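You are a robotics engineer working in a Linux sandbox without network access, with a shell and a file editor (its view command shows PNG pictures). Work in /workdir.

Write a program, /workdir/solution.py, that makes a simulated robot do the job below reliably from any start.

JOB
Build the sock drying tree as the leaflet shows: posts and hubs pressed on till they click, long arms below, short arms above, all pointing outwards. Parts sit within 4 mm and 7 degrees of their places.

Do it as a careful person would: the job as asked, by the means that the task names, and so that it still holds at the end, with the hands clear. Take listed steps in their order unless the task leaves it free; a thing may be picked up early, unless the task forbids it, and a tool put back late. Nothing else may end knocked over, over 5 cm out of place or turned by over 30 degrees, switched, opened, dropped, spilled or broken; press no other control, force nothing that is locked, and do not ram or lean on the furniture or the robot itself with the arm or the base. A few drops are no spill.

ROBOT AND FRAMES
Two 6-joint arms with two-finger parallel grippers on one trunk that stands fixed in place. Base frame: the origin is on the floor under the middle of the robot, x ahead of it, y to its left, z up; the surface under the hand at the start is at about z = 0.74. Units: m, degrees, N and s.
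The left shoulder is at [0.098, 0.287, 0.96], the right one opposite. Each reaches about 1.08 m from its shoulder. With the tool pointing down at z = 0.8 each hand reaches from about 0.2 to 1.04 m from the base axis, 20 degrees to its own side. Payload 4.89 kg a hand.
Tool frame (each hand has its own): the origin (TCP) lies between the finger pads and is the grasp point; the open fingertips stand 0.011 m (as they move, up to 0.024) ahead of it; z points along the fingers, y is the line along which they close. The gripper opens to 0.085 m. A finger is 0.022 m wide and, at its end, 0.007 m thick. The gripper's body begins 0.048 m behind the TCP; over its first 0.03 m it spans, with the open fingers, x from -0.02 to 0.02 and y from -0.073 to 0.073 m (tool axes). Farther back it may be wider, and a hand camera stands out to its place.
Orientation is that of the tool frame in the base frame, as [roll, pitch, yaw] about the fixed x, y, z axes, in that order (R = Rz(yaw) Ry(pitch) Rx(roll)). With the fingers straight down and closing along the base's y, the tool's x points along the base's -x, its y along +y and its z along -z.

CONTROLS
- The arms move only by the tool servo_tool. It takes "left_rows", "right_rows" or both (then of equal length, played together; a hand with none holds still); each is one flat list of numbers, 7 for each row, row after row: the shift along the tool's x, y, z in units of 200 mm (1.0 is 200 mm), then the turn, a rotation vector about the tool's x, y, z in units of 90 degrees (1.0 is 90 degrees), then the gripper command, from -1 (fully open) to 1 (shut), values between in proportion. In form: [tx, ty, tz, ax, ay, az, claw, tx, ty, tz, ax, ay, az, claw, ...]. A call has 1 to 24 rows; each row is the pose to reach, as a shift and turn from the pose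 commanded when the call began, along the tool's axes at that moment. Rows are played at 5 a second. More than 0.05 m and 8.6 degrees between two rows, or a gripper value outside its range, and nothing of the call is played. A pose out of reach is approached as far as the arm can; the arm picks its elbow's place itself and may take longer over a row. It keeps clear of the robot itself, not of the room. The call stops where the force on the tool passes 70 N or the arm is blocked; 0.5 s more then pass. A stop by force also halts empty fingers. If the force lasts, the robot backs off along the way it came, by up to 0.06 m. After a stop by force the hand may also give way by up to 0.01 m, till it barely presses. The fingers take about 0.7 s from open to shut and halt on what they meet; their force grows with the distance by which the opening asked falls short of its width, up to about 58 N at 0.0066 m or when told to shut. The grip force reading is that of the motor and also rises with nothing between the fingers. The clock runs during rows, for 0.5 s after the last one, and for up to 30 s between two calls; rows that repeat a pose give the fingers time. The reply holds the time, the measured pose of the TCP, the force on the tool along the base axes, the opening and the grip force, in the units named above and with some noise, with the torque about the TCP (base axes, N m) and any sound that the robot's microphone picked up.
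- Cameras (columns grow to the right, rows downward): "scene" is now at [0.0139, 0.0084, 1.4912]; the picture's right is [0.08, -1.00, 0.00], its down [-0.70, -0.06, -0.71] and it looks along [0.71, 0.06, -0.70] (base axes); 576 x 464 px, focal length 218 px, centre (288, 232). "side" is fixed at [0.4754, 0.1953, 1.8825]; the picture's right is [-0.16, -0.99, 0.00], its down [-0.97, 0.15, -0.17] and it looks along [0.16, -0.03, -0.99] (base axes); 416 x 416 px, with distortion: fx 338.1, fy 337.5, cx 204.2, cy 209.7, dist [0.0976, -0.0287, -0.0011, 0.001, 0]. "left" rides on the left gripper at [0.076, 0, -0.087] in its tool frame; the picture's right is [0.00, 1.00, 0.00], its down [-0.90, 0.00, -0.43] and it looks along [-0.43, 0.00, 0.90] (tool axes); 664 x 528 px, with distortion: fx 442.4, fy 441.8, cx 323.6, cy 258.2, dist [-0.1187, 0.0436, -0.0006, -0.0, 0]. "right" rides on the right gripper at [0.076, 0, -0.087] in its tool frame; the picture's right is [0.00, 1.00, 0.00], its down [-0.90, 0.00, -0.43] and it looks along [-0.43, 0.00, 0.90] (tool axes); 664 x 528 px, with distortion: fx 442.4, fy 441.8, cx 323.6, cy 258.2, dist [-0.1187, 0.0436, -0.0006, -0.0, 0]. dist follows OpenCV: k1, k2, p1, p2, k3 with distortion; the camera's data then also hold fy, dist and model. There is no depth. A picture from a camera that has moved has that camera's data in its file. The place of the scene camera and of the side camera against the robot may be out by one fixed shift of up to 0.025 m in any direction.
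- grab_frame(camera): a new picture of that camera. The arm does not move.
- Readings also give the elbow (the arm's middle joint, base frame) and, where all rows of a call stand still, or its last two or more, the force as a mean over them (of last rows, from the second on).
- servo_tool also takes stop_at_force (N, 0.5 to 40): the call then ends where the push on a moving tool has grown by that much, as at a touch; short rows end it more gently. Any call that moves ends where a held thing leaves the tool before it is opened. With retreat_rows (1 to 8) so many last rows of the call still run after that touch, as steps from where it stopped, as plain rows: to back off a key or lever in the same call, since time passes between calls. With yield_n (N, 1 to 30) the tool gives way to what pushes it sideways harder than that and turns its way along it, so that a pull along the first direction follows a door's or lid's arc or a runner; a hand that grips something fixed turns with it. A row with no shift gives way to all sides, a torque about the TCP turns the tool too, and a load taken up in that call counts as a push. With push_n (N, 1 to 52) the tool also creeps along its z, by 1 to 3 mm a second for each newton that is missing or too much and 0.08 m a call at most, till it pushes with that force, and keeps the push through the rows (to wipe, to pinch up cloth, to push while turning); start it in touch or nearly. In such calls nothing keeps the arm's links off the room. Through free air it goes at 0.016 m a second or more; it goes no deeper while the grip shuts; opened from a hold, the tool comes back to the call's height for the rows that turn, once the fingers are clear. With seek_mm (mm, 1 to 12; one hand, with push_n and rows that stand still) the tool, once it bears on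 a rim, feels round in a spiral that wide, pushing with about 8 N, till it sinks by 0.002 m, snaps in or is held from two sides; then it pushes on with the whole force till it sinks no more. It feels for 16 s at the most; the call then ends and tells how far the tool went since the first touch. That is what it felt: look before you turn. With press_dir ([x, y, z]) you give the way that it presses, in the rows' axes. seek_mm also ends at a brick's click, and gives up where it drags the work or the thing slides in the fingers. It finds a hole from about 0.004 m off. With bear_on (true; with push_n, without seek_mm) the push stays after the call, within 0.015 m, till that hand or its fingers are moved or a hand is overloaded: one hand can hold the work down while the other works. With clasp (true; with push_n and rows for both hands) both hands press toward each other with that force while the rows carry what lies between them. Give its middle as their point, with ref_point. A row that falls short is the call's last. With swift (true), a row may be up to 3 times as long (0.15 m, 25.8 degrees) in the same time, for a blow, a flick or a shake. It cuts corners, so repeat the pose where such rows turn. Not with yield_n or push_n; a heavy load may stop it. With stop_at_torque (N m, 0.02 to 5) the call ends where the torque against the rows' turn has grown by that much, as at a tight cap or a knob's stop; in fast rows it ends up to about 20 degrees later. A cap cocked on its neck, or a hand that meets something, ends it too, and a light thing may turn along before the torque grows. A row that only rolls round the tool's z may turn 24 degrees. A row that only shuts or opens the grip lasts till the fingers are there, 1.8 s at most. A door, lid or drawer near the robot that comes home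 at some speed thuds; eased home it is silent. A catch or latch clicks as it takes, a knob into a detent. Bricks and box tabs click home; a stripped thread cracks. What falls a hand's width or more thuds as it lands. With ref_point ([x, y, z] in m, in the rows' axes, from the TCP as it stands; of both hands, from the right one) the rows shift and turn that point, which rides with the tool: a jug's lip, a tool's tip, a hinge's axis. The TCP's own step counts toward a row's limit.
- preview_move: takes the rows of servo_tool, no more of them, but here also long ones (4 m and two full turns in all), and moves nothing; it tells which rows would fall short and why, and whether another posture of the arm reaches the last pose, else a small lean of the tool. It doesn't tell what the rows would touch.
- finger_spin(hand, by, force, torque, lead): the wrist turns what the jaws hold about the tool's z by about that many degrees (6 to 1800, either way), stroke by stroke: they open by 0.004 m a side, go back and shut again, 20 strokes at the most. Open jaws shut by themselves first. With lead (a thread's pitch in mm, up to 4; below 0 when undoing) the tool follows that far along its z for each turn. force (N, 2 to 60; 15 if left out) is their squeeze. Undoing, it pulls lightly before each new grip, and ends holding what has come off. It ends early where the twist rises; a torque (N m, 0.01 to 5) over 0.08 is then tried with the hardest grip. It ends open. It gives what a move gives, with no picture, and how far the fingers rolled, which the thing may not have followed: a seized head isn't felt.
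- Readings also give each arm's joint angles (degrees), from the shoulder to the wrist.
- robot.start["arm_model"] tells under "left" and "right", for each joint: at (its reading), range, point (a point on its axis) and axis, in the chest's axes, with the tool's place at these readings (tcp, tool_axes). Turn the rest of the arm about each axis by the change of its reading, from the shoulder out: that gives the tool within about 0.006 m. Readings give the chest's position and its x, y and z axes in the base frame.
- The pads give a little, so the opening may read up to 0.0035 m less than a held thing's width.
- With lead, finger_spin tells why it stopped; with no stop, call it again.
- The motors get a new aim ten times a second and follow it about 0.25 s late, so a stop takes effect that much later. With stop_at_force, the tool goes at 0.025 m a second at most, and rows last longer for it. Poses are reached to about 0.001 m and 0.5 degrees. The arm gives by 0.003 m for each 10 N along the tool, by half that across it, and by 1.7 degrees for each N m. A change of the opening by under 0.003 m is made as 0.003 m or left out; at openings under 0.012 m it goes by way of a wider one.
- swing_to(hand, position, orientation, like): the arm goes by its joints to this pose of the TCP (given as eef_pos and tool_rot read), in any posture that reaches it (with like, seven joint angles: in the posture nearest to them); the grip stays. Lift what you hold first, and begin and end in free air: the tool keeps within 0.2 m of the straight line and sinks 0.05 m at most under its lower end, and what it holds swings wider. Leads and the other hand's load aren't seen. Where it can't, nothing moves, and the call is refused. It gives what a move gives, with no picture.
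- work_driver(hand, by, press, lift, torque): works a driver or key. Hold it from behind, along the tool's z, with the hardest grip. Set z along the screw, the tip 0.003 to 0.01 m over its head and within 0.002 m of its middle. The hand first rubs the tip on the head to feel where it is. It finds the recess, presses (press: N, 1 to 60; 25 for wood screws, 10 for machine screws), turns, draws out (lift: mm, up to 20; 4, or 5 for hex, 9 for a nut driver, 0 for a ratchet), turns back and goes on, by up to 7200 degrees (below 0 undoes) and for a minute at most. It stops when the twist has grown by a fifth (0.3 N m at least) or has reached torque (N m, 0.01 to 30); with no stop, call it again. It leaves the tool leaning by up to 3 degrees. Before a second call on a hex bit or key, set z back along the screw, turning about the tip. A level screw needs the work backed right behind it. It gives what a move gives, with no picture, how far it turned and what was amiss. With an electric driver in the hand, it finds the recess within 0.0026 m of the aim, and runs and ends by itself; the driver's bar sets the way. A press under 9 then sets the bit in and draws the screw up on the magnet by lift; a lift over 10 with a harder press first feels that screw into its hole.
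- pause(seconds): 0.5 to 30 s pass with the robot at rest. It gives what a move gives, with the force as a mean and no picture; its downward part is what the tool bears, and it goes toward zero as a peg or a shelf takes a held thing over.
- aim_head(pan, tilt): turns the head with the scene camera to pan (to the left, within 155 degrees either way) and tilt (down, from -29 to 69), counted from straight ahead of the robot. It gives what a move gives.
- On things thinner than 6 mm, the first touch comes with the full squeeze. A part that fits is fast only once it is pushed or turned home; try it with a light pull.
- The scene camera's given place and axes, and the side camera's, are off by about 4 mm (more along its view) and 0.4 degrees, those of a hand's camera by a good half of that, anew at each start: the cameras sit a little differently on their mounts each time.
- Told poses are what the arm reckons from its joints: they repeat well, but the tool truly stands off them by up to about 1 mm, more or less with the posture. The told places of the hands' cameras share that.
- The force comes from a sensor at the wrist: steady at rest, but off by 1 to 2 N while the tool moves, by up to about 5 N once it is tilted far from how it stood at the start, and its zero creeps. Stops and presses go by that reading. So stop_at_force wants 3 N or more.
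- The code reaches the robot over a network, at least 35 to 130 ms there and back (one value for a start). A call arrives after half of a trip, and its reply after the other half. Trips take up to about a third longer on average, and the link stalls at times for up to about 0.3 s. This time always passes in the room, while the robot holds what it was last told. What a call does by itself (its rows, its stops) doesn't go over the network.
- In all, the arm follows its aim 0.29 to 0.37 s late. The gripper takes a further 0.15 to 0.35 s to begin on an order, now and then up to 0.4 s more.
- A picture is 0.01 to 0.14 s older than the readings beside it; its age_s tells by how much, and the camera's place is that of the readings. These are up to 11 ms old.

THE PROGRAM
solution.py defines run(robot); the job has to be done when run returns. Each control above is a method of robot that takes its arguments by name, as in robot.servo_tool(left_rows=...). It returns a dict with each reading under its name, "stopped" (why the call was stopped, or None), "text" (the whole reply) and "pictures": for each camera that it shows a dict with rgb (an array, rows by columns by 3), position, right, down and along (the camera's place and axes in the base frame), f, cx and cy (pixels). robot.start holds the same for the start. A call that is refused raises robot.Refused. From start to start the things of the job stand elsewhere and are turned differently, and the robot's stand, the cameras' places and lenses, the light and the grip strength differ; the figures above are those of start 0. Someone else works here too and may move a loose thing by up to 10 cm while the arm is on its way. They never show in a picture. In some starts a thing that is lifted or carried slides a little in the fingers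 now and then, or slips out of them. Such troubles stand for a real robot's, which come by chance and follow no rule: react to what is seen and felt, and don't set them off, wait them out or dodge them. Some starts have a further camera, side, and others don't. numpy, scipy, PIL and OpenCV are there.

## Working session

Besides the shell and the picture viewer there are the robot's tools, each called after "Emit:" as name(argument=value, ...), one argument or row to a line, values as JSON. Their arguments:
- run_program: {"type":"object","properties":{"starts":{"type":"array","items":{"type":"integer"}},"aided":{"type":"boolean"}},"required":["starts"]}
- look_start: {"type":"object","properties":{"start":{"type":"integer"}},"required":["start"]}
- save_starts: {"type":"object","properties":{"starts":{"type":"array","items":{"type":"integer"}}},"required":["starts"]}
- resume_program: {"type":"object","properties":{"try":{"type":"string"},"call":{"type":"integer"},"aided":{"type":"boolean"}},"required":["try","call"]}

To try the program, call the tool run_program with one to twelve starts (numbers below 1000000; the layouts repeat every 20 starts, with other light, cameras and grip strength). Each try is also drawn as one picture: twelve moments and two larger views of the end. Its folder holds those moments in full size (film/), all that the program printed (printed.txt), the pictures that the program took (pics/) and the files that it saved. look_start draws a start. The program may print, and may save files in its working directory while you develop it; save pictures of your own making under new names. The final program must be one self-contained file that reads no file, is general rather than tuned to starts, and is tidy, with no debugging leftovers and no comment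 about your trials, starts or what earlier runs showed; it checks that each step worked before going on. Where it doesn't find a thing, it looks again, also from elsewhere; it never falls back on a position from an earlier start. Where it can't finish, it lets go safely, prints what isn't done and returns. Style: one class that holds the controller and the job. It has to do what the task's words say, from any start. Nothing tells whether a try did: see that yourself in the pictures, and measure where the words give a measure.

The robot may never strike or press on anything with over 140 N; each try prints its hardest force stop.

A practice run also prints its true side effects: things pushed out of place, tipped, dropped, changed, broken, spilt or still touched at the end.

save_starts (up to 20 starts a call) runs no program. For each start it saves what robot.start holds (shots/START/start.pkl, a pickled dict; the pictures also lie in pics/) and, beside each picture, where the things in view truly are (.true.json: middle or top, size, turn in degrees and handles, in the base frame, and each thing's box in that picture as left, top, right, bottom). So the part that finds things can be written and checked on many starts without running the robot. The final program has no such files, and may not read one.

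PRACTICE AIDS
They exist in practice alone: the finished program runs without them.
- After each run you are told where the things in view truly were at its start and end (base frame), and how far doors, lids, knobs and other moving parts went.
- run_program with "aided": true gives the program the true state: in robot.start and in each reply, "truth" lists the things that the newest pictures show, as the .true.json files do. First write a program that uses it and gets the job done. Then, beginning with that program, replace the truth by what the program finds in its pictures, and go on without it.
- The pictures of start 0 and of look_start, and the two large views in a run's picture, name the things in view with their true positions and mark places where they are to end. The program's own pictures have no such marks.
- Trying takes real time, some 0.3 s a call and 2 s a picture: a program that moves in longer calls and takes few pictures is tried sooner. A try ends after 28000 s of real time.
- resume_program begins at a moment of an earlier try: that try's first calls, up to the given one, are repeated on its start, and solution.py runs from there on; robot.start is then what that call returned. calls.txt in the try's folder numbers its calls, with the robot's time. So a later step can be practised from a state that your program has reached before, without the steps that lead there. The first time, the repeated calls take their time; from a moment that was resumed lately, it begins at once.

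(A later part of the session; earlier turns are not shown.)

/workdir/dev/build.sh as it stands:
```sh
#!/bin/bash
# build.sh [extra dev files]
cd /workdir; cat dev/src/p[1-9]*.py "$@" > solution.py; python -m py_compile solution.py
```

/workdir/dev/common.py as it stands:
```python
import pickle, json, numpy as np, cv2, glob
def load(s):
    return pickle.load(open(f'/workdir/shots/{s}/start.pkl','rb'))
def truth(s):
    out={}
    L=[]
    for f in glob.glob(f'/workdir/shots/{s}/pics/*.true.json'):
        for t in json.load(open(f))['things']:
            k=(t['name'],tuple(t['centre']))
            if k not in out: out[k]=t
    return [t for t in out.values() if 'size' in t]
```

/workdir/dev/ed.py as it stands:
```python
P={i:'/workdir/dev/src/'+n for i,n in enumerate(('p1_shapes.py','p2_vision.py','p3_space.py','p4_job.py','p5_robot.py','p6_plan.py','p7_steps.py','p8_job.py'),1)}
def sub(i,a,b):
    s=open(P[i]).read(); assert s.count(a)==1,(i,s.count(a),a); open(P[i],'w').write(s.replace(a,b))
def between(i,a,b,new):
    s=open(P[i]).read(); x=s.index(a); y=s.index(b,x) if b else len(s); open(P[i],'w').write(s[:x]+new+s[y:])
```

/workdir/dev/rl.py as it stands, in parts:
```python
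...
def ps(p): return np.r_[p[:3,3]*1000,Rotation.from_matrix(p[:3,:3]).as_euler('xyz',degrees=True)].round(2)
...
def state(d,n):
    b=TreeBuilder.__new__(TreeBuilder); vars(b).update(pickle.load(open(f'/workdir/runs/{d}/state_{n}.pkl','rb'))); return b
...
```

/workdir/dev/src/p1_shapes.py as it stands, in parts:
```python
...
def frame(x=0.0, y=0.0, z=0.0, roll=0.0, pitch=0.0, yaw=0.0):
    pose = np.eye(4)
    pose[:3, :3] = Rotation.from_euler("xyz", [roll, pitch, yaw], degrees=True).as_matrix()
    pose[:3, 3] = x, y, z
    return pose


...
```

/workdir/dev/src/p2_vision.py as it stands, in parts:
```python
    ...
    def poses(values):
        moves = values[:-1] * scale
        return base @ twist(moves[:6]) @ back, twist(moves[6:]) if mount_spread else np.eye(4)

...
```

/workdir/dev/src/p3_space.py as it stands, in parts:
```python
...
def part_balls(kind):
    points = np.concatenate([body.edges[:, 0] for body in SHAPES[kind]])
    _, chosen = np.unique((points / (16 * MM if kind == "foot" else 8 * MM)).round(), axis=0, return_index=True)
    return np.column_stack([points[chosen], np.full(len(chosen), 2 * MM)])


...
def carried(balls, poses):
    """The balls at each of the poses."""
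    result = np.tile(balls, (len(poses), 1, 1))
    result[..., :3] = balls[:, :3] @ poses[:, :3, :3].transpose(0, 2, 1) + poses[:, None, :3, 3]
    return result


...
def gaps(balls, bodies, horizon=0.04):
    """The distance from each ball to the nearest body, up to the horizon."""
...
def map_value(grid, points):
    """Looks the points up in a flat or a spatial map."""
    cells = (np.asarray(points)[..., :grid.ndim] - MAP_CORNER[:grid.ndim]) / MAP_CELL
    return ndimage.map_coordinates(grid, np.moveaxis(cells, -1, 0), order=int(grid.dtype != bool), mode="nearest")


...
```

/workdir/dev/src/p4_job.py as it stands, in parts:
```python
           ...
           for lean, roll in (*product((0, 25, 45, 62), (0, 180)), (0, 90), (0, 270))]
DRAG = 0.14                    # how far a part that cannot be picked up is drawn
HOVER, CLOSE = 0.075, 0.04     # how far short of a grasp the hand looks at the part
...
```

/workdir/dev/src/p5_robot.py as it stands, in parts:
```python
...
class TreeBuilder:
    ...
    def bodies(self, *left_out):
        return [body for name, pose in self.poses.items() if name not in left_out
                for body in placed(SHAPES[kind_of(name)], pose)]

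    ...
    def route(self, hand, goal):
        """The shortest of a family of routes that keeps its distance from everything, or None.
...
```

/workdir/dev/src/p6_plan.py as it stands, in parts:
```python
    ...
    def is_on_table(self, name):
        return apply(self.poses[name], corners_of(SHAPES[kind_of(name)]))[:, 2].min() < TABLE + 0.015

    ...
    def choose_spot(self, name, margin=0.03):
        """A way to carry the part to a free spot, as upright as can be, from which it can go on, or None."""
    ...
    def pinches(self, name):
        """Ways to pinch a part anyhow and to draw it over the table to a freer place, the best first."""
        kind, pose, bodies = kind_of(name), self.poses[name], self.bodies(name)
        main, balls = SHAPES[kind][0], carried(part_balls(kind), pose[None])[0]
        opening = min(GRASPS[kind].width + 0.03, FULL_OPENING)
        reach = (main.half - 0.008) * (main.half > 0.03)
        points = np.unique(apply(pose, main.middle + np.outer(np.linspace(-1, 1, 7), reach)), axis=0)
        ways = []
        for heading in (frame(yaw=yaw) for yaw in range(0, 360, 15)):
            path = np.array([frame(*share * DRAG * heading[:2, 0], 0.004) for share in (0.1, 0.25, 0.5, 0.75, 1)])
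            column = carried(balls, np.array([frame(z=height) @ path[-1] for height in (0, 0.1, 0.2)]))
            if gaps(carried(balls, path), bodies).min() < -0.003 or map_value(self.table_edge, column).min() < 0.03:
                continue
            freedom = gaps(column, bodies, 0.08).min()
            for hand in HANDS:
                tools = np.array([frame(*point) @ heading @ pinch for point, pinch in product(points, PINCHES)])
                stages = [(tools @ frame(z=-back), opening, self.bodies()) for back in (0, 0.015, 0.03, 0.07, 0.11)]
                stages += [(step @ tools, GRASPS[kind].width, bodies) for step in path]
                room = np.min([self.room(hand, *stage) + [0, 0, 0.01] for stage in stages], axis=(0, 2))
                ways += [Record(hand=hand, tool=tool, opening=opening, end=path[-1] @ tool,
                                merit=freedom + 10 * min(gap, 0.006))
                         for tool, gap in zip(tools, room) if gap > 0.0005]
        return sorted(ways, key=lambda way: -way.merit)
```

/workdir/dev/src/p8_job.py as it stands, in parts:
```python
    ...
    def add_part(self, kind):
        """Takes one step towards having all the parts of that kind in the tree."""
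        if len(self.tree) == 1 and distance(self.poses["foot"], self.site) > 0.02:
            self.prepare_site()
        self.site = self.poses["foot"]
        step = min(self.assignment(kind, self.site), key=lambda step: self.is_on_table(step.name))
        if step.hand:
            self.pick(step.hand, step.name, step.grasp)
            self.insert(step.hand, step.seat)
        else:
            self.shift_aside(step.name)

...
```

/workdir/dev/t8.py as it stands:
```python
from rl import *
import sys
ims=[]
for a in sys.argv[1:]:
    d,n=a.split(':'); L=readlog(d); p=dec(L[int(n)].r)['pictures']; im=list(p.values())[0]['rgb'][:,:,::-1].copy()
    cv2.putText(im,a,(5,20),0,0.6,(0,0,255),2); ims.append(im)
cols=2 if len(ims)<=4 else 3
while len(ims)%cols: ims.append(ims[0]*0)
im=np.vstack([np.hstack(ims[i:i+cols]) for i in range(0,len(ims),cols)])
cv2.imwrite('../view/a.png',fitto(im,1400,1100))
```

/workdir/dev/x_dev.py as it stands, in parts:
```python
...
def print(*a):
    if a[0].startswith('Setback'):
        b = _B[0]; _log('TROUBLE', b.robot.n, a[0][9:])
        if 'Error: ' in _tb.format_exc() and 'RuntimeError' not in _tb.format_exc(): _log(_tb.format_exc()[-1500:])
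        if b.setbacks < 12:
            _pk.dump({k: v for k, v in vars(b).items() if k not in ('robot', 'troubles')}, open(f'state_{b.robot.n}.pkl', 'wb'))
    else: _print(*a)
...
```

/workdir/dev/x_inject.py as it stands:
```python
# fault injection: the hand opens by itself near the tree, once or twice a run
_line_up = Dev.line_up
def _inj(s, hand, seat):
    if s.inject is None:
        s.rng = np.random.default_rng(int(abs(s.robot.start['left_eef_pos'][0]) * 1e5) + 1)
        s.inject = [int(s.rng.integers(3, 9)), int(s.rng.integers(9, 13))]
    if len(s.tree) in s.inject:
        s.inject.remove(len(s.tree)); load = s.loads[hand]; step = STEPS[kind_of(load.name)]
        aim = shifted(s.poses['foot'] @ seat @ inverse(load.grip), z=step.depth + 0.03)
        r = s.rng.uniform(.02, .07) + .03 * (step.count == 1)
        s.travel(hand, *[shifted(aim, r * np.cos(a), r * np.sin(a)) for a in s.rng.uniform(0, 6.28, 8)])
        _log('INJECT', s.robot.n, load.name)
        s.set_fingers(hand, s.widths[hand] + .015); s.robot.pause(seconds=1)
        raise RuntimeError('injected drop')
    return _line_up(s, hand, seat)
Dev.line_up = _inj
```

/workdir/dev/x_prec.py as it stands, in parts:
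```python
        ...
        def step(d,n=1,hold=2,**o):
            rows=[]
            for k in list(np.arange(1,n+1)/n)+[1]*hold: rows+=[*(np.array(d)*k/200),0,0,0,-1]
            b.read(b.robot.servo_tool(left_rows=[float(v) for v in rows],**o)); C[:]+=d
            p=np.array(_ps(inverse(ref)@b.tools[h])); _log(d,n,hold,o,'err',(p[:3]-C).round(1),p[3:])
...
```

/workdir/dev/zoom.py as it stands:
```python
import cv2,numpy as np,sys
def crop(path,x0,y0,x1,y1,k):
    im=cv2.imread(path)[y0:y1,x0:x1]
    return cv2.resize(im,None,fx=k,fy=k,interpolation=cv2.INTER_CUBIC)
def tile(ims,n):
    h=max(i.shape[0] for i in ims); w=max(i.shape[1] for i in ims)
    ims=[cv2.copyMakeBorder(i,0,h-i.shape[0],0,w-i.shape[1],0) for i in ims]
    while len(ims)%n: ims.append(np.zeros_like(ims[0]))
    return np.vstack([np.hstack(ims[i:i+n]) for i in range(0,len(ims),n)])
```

```bash
cd /workdir; grep -n -A400 INJECT runs/019_start3/dev.txt | cut -c1-170 | uniq -f2 | head -60; ls runs/019_start3
```

```text
58:INJECT 125 long arm 3
59-  [126 t=274.5] stopped= heard=thud
60-TROUBLE 127 injected drop.
61-  [136] identify long arm 3 [880.0, 321.6, 755.7, -107.1, 0.0, -146.4] sc 0 f 0
62-[136 t=290.6] pick left long arm 4 0
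63-  [139] sight long arm 4 [663.1, 520.2, 740.0, 0.0, 0.0, -179.9] sc 0.93 f 0.86 v 1.00
64-  [141] sight long arm 4 [663.3, 520.4, 740.0, 0.0, 0.0, -179.9] sc 0.94 f 0.85 v 0.93
65-  [148] load long arm 4 [0.2, 0.0, 0.1, 0.1, -0.5, 0.2] sc True f 0
66-  [148] sight foot [657.1, 114.2, 740.0, 0.0, 0.0, 27.3] sc 0.95 f 0.78 v 0.76
67-  [150] load long arm 4 [-0.1, 0.0, 0.0, 0.1, -0.2, 0.0] sc True f 0
68-  [150] sight foot [657.2, 114.0, 740.0, 0.0, 0.0, 27.4] sc 0.95 f 0.75 v 0.97
69-  [152 t=325.7] stopped=stopped in row 15 (left hand): the force on the tool changed by as much as was asked; the commanded pose now l heard=None
70-  [153] push 8 long arm 4 0.8 -> 0.6
71-  [157] sight long arm 4 [676.6, 123.6, 848.7, -0.1, 1.4, 27.2] sc 0.92 f 0.94 v 0.83
72-[157 t=332.3] pick left long arm 1 0
73-  [159] sight long arm 1 [413.8, 408.1, 740.0, 0.0, 0.0, 19.2] sc 0.95 f 0.94 v 1.00
74-  [161] sight long arm 1 [414.1, 408.3, 740.0, 0.0, 0.0, 19.2] sc 0.95 f 0.94 v 0.93
75-  [168] load long arm 1 [0.1, -0.0, 0.1, 0.1, -0.4, 0.2] sc True f 0
76-  [168] sight foot [658.1, 113.7, 740.0, 0.0, 0.0, 27.3] sc 0.91 f 0.88 v 0.73
77-  [170] load long arm 1 [0.0, 0.0, 0.1, -0.0, -0.0, 0.0] sc True f 0
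78-  [170] sight foot [658.0, 113.8, 740.0, 0.0, 0.0, 27.4] sc 0.85 f 0.88 v 0.95
79-  [172 t=363.7] stopped=stopped in row 15 (left hand): the force on the tool changed by as much as was asked; the commanded pose now l heard=None
80-  [173] push 8 long arm 1 1.0 -> 0.8
81-  [177] sight long arm 1 [637.8, 103.3, 847.8, -0.1, 1.3, -152.8] sc 0.95 f 0.85 v 0.84
82-[177 t=370.3] pick left long arm 2 0
83-  [181] sight long arm 2 [401.6, 59.1, 740.0, 0.0, 0.0, -45.0] sc 0.95 f 0.90 v 1.00
84-  [183] sight long arm 2 [401.5, 59.0, 740.0, 0.0, 0.0, -45.0] sc 0.95 f 0.88 v 0.93
85-  [190] load long arm 2 [-0.0, -0.0, 0.0, 0.1, -0.5, 0.2] sc True f 0
86-  [190] sight foot [657.3, 113.4, 740.0, 0.0, 0.0, 27.3] sc 0.79 f 0.78 v 0.71
87-  [192] load long arm 2 [0.1, -0.0, 0.1, 0.1, -0.0, -0.0] sc True f 0
88-  [192] sight foot [657.4, 113.5, 740.0, 0.0, 0.0, 27.4] sc 0.86 f 0.83 v 0.91
89-  [194 t=405.1] stopped=stopped in row 15 (left hand): the force on the tool changed by as much as was asked; the commanded pose now l heard=None
90-  [195] push 8 long arm 2 0.7 -> 0.5
91-  [199] sight long arm 2 [647.6, 133.7, 848.0, -0.2, 1.3, 117.3] sc 0.92 f 0.93 v 0.84
92-spot long arm 3 None
93-[199] DRAG long arm 3 [880.0, 321.6, 755.7, -107.1, 0.0, -146.4]
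94-TROUBLE 199 no hand can get at the long arm.
95-  [203] identify long arm 3 [879.2, 321.9, 755.7, -107.1, 0.0, -146.5] sc 0 f 0
96-spot long arm 3 None
97-[203] DRAG long arm 3 [879.2, 321.9, 755.7, -107.1, 0.0, -146.5]
98-TROUBLE 203 no hand can get at the long arm.
99-  [207] identify long arm 3 [879.0, 322.0, 755.7, -107.1, 0.0, -146.6] sc 0 f 0
100-spot long arm 3 None
101-[207] DRAG long arm 3 [879.0, 322.0, 755.7, -107.1, 0.0, -146.6]
102-TROUBLE 207 no hand can get at the long arm.
103-  [211] identify long arm 3 [878.9, 322.0, 755.7, -107.1, 0.0, -146.5] sc 0 f 0
104-spot long arm 3 None
105-[211] DRAG long arm 3 [878.9, 322.0, 755.7, -107.1, 0.0, -146.5]
106-TROUBLE 211 no hand can get at the long arm.
107-  [215] identify long arm 3 [879.0, 322.0, 755.7, -107.1, 0.0, -146.5] sc 0 f 0
108-spot long arm 3 None
109-[215] DRAG long arm 3 [879.0, 322.0, 755.7, -107.1, 0.0, -146.5]
110-TROUBLE 215 no hand can get at the long arm.
111-  [219] identify long arm 3 [879.2, 321.9, 755.7, -107.1, 0.0, -146.6] sc 0 f 0
112-spot long arm 3 None
113-[219] DRAG long arm 3 [879.2, 321.9, 755.7, -107.1, 0.0, -146.6]
114-TROUBLE 219 no hand can get at the long arm.
115-  [223] identify long arm 3 [879.0, 321.8, 755.7, -107.1, 0.0, -146.5] sc 0 f 0
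116-spot long arm 3 None
117-[223] DRAG long arm 3 [879.0, 321.8, 755.7, -107.1, 0.0, -146.5]
calls.txt
dev.txt
film
film.png
log.pkl
pics
printed.txt
solution.py
state_127.pkl
state_199.pkl
state_203.pkl
state_207.pkl
state_211.pkl
state_215.pkl
state_219.pkl
state_223.pkl
state_227.pkl
state_231.pkl
state_235.pkl
state_239.pkl
```

View /workdir/runs/019_start3/film.png

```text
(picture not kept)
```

```bash
cd /workdir/dev; cat > t41.py <<'E'
from rl import *
b=state('019_start3',199); name='long arm 3'
print({k:ps(v).round(0).tolist() for k,v in b.poses.items()})
def rep():
    t=time.time(); w=b.choose_spot(name); print('spot',w and (w.hand,w.grasp,w.cost),time.time()-t)
    t=time.time(); ws=b.pinches(name); print('pinches',len(ws),time.time()-t,[ (w.hand,round(w.merit,3),bool(b.route(w.hand,w.tool@frame(z=-HOVER)))) for w in ws[:4]])
rep()
pose=b.poses[name]; balls=carried(part_balls('long arm'),pose[None])[0]; bodies=b.bodies(name)
print('gap now',gaps(balls,bodies).min(), 'edge',map_value(b.table_edge,balls).min())
for yaw in range(0,360,15):
    h=frame(yaw=yaw); path=np.array([frame(*s*DRAG*h[:2,0],0.004) for s in (0.1,.25,.5,.75,1)])
    print(yaw,gaps(carried(balls,path),bodies).min(1).round(3),map_value(b.table_edge,carried(balls,path[-1:])).min().round(3))
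for n in ('long arm 1','long arm 2','long arm 4'): del b.tree[n]; del b.poses[n]
rep()
E
python t41.py; python t8.py 019_start3:136 019_start3:134 >/dev/null 2>&1; grep -n grab ../runs/019_start3/calls.txt | sed -n 38,52p
```

```text
{'foot': [657.0, 114.0, 740.0, 0.0, 0.0, 27.0], 'holder': [821.0, 344.0, 740.0, 0.0, 0.0, -57.0], 'thin post': [839.0, 317.0, 740.0, 0.0, 0.0, -57.0], 'knob hub': [677.0, -358.0, 740.0, 0.0, 0.0, 55.0], 'short arm 1': [419.0, -131.0, 740.0, 0.0, 0.0, 1.0], 'short arm 2': [408.0, -169.0, 740.0, 0.0, 0.0, -27.0], 'short arm 3': [646.0, -92.0, 740.0, 0.0, 0.0, -16.0], 'short arm 4': [433.0, -333.0, 740.0, 0.0, 0.0, -72.0], 'thick post': [657.0, 114.0, 762.0, 0.0, 0.0, 27.0], 'middle hub': [657.0, 114.0, 844.0, 0.0, 0.0, 27.0], 'long arm 3': [880.0, 322.0, 756.0, -107.0, 0.0, -146.0], 'long arm 4': [676.0, 123.0, 849.0, 0.0, 0.0, 27.0], 'long arm 1': [638.0, 104.0, 849.0, 0.0, 0.0, -153.0], 'long arm 2': [648.0, 133.0, 849.0, 0.0, 0.0, 117.0]}
spot None 0.23061227798461914
pinches 0 0.019988536834716797 []
gap now -0.0017739262815758671 edge 0.013355538289956089
0 [-0.006  0.006  0.025  0.04   0.04 ] 0.0
15 [-0.009 -0.003  0.008  0.02   0.031] 0.0
30 [-0.013 -0.012 -0.009 -0.007 -0.005] 0.011
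45 [-0.013 -0.013 -0.013 -0.013 -0.012] 0.042
60 [-0.013 -0.013 -0.013 -0.012 -0.013] 0.075
75 [-0.012 -0.013 -0.011 -0.013 -0.013] 0.106
90 [-0.009 -0.013 -0.013 -0.013 -0.013] 0.13
105 [-0.006 -0.013 -0.013 -0.013 -0.011] 0.146
120 [-0.006 -0.011 -0.011 -0.011 -0.006] 0.153
135 [-0.005 -0.011 -0.011 -0.014 -0.009] 0.15
150 [-0.004 -0.01  -0.014 -0.014 -0.006] 0.14
165 [-0.004 -0.014 -0.014  0.001  0.024] 0.126
180 [-0.006 -0.014 -0.01   0.     0.008] 0.106
195 [-0.008 -0.014 -0.008 -0.009 -0.009] 0.087
210 [-0.009 -0.011 -0.009 -0.01  -0.011] 0.071
225 [-0.008 -0.004 -0.009 -0.011 -0.013] 0.048
240 [-0.004  0.005 -0.009 -0.011 -0.012] 0.019
255 [-0.001  0.013 -0.006 -0.009 -0.01 ] 0.0
270 [ 0.001  0.019  0.009 -0.001 -0.001] 0.0
285 [0.003 0.022 0.027 0.026 0.034] 0.0
300 [0.001 0.022 0.04  0.04  0.04 ] 0.0
315 [0.    0.021 0.04  0.04  0.04 ] 0.0
330 [-0.001  0.018  0.04   0.04   0.04 ] 0.0
345 [-0.003  0.012  0.039  0.04   0.04 ] 0.0
spot ('left', np.int64(34), np.float64(4.359116609295164)) 3.6850814819335938
pinches 0 0.014757871627807617 []
139:139 300.3 s grab_frame
141:141 302.0 s grab_frame
148:148 317.5 s grab_frame
150:150 320.0 s grab_frame
157:157 332.4 s grab_frame
159:159 337.4 s grab_frame
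161:161 339.1 s grab_frame
168:168 355.6 s grab_frame
170:170 358.2 s grab_frame
177:177 370.4 s grab_frame
181:181 378.6 s grab_frame
183:183 380.3 s grab_frame
190:190 397.1 s grab_frame
192:192 399.6 s grab_frame
199:199 412.0 s grab_frame
```

```bash
cd /workdir/dev; python - <<'E'
from ed import *
sub(8,'''        """Takes one step towards having all the parts of that kind in the tree."""
''','''        """Takes one step towards having all the parts of that kind in the tree.

        Parts that are off the table or awkward to fetch come first, as the growing tree only adds to that.
        """
''')
sub(8,'''key=lambda step: self.is_on_table(step.name))''','''key=lambda step: (self.is_on_table(step.name), bool(step.hand)))''')
sub(4,'''DRAG = 0.14                    # how far a part that cannot be picked up is drawn''','''DRAGS = (0.14, 0.06)           # how far a part that cannot be picked up is drawn''')
sub(6,'''        for heading in (frame(yaw=yaw) for yaw in range(0, 360, 15)):
            path = np.array([frame(*share * DRAG * heading[:2, 0], 0.004) for share in (0.1, 0.25, 0.5, 0.75, 1)])
''','''        for heading, length in product((frame(yaw=yaw) for yaw in range(0, 360, 15)), DRAGS):
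            path = np.array([frame(*share * length * heading[:2, 0], 0.004) for share in (0.1, 0.25, 0.5, 0.75, 1)])
''')
sub(6,'''map_value(self.table_edge, column).min() < 0.03:''','''map_value(self.table_edge, column).min() < 0.02:''')
sub(6,'''merit=freedom + 10 * min(gap, 0.006))''','''merit=freedom + length / 4 + 10 * min(gap, 0.006))''')
E
awk 'length>120{print FILENAME":"FNR": "length}' src/*; python t41.py | grep -v "^[0-9{]"; timeout 400 python dry.py "[0]" 0 1 2 3 4 5 6 7 8 9 > /tmp/a.txt 2>&1 & timeout 400 python dry.py "[0]" 10 11 12 13 14 15 16 17 18 19 > /tmp/b.txt 2>&1; wait; cat /tmp/a.txt /tmp/b.txt | sed 's/\[.*\]//' | cut -c1-200
```

```text
spot None 0.23396921157836914
pinches 0 0.03665590286254883 []
gap now -0.0017739262815758671 edge 0.013355538289956089
0 0 26s  llllLlllLlrrrrr 1353  
1 0 30s  lllllrlllrrrrR 1462  
2 0 3s  lllrllllrrrrr 1339  
3 0 15s  lllllLlLlrlrll 1330  
4 0 23s  llllllrlllrlLl 1299  
5 0 28s  lrllllllllrRrRr 1375  
6 0 20s  lrrlrrLlllrRrrr 1426  
7 0 20s  lllllrllrrrrr 1282  
8 0 10s  llrlllllrrrrr 1410  
9 0 12s  llrllrrlrrrrr 1423  
10 0 12s  rllllllrlrrrRl 1317  
11 0 7s  rllllllllrrRlr 1363  
12 0 31s  rrlllRlllllRrrRr 1501  
13 0 36s  lllllrLlrllrrLrL 1712  
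14 0 9s  rllrlllRlrllll 1542  
15 0 26s  lllllLllLllrrrLr 1524  
16 0 29s  llllrLlLllrrlrr 1465  
17 0 10s  lllllllllrlrrL 1276  
18 0 4s  llrlllllrllrr 1392  
19 0 16s  lllllllrlrRrrr 1444  Traceback (most recent call last):
  File "/workdir/dev/t41.py", line 11, in <module>
    h=frame(yaw=yaw); path=np.array([frame(*s*DRAG*h[:2,0],0.004) for s in (0.1,.25,.5,.75,1)])
                                              ^^^^
NameError: name 'DRAG' is not defined. Did you mean: 'DRAGS'?
```

```bash
cd /workdir; dev/build.sh dev/wrap.py dev/x_dev.py dev/x_inject.py
```

```text
(no output)
```

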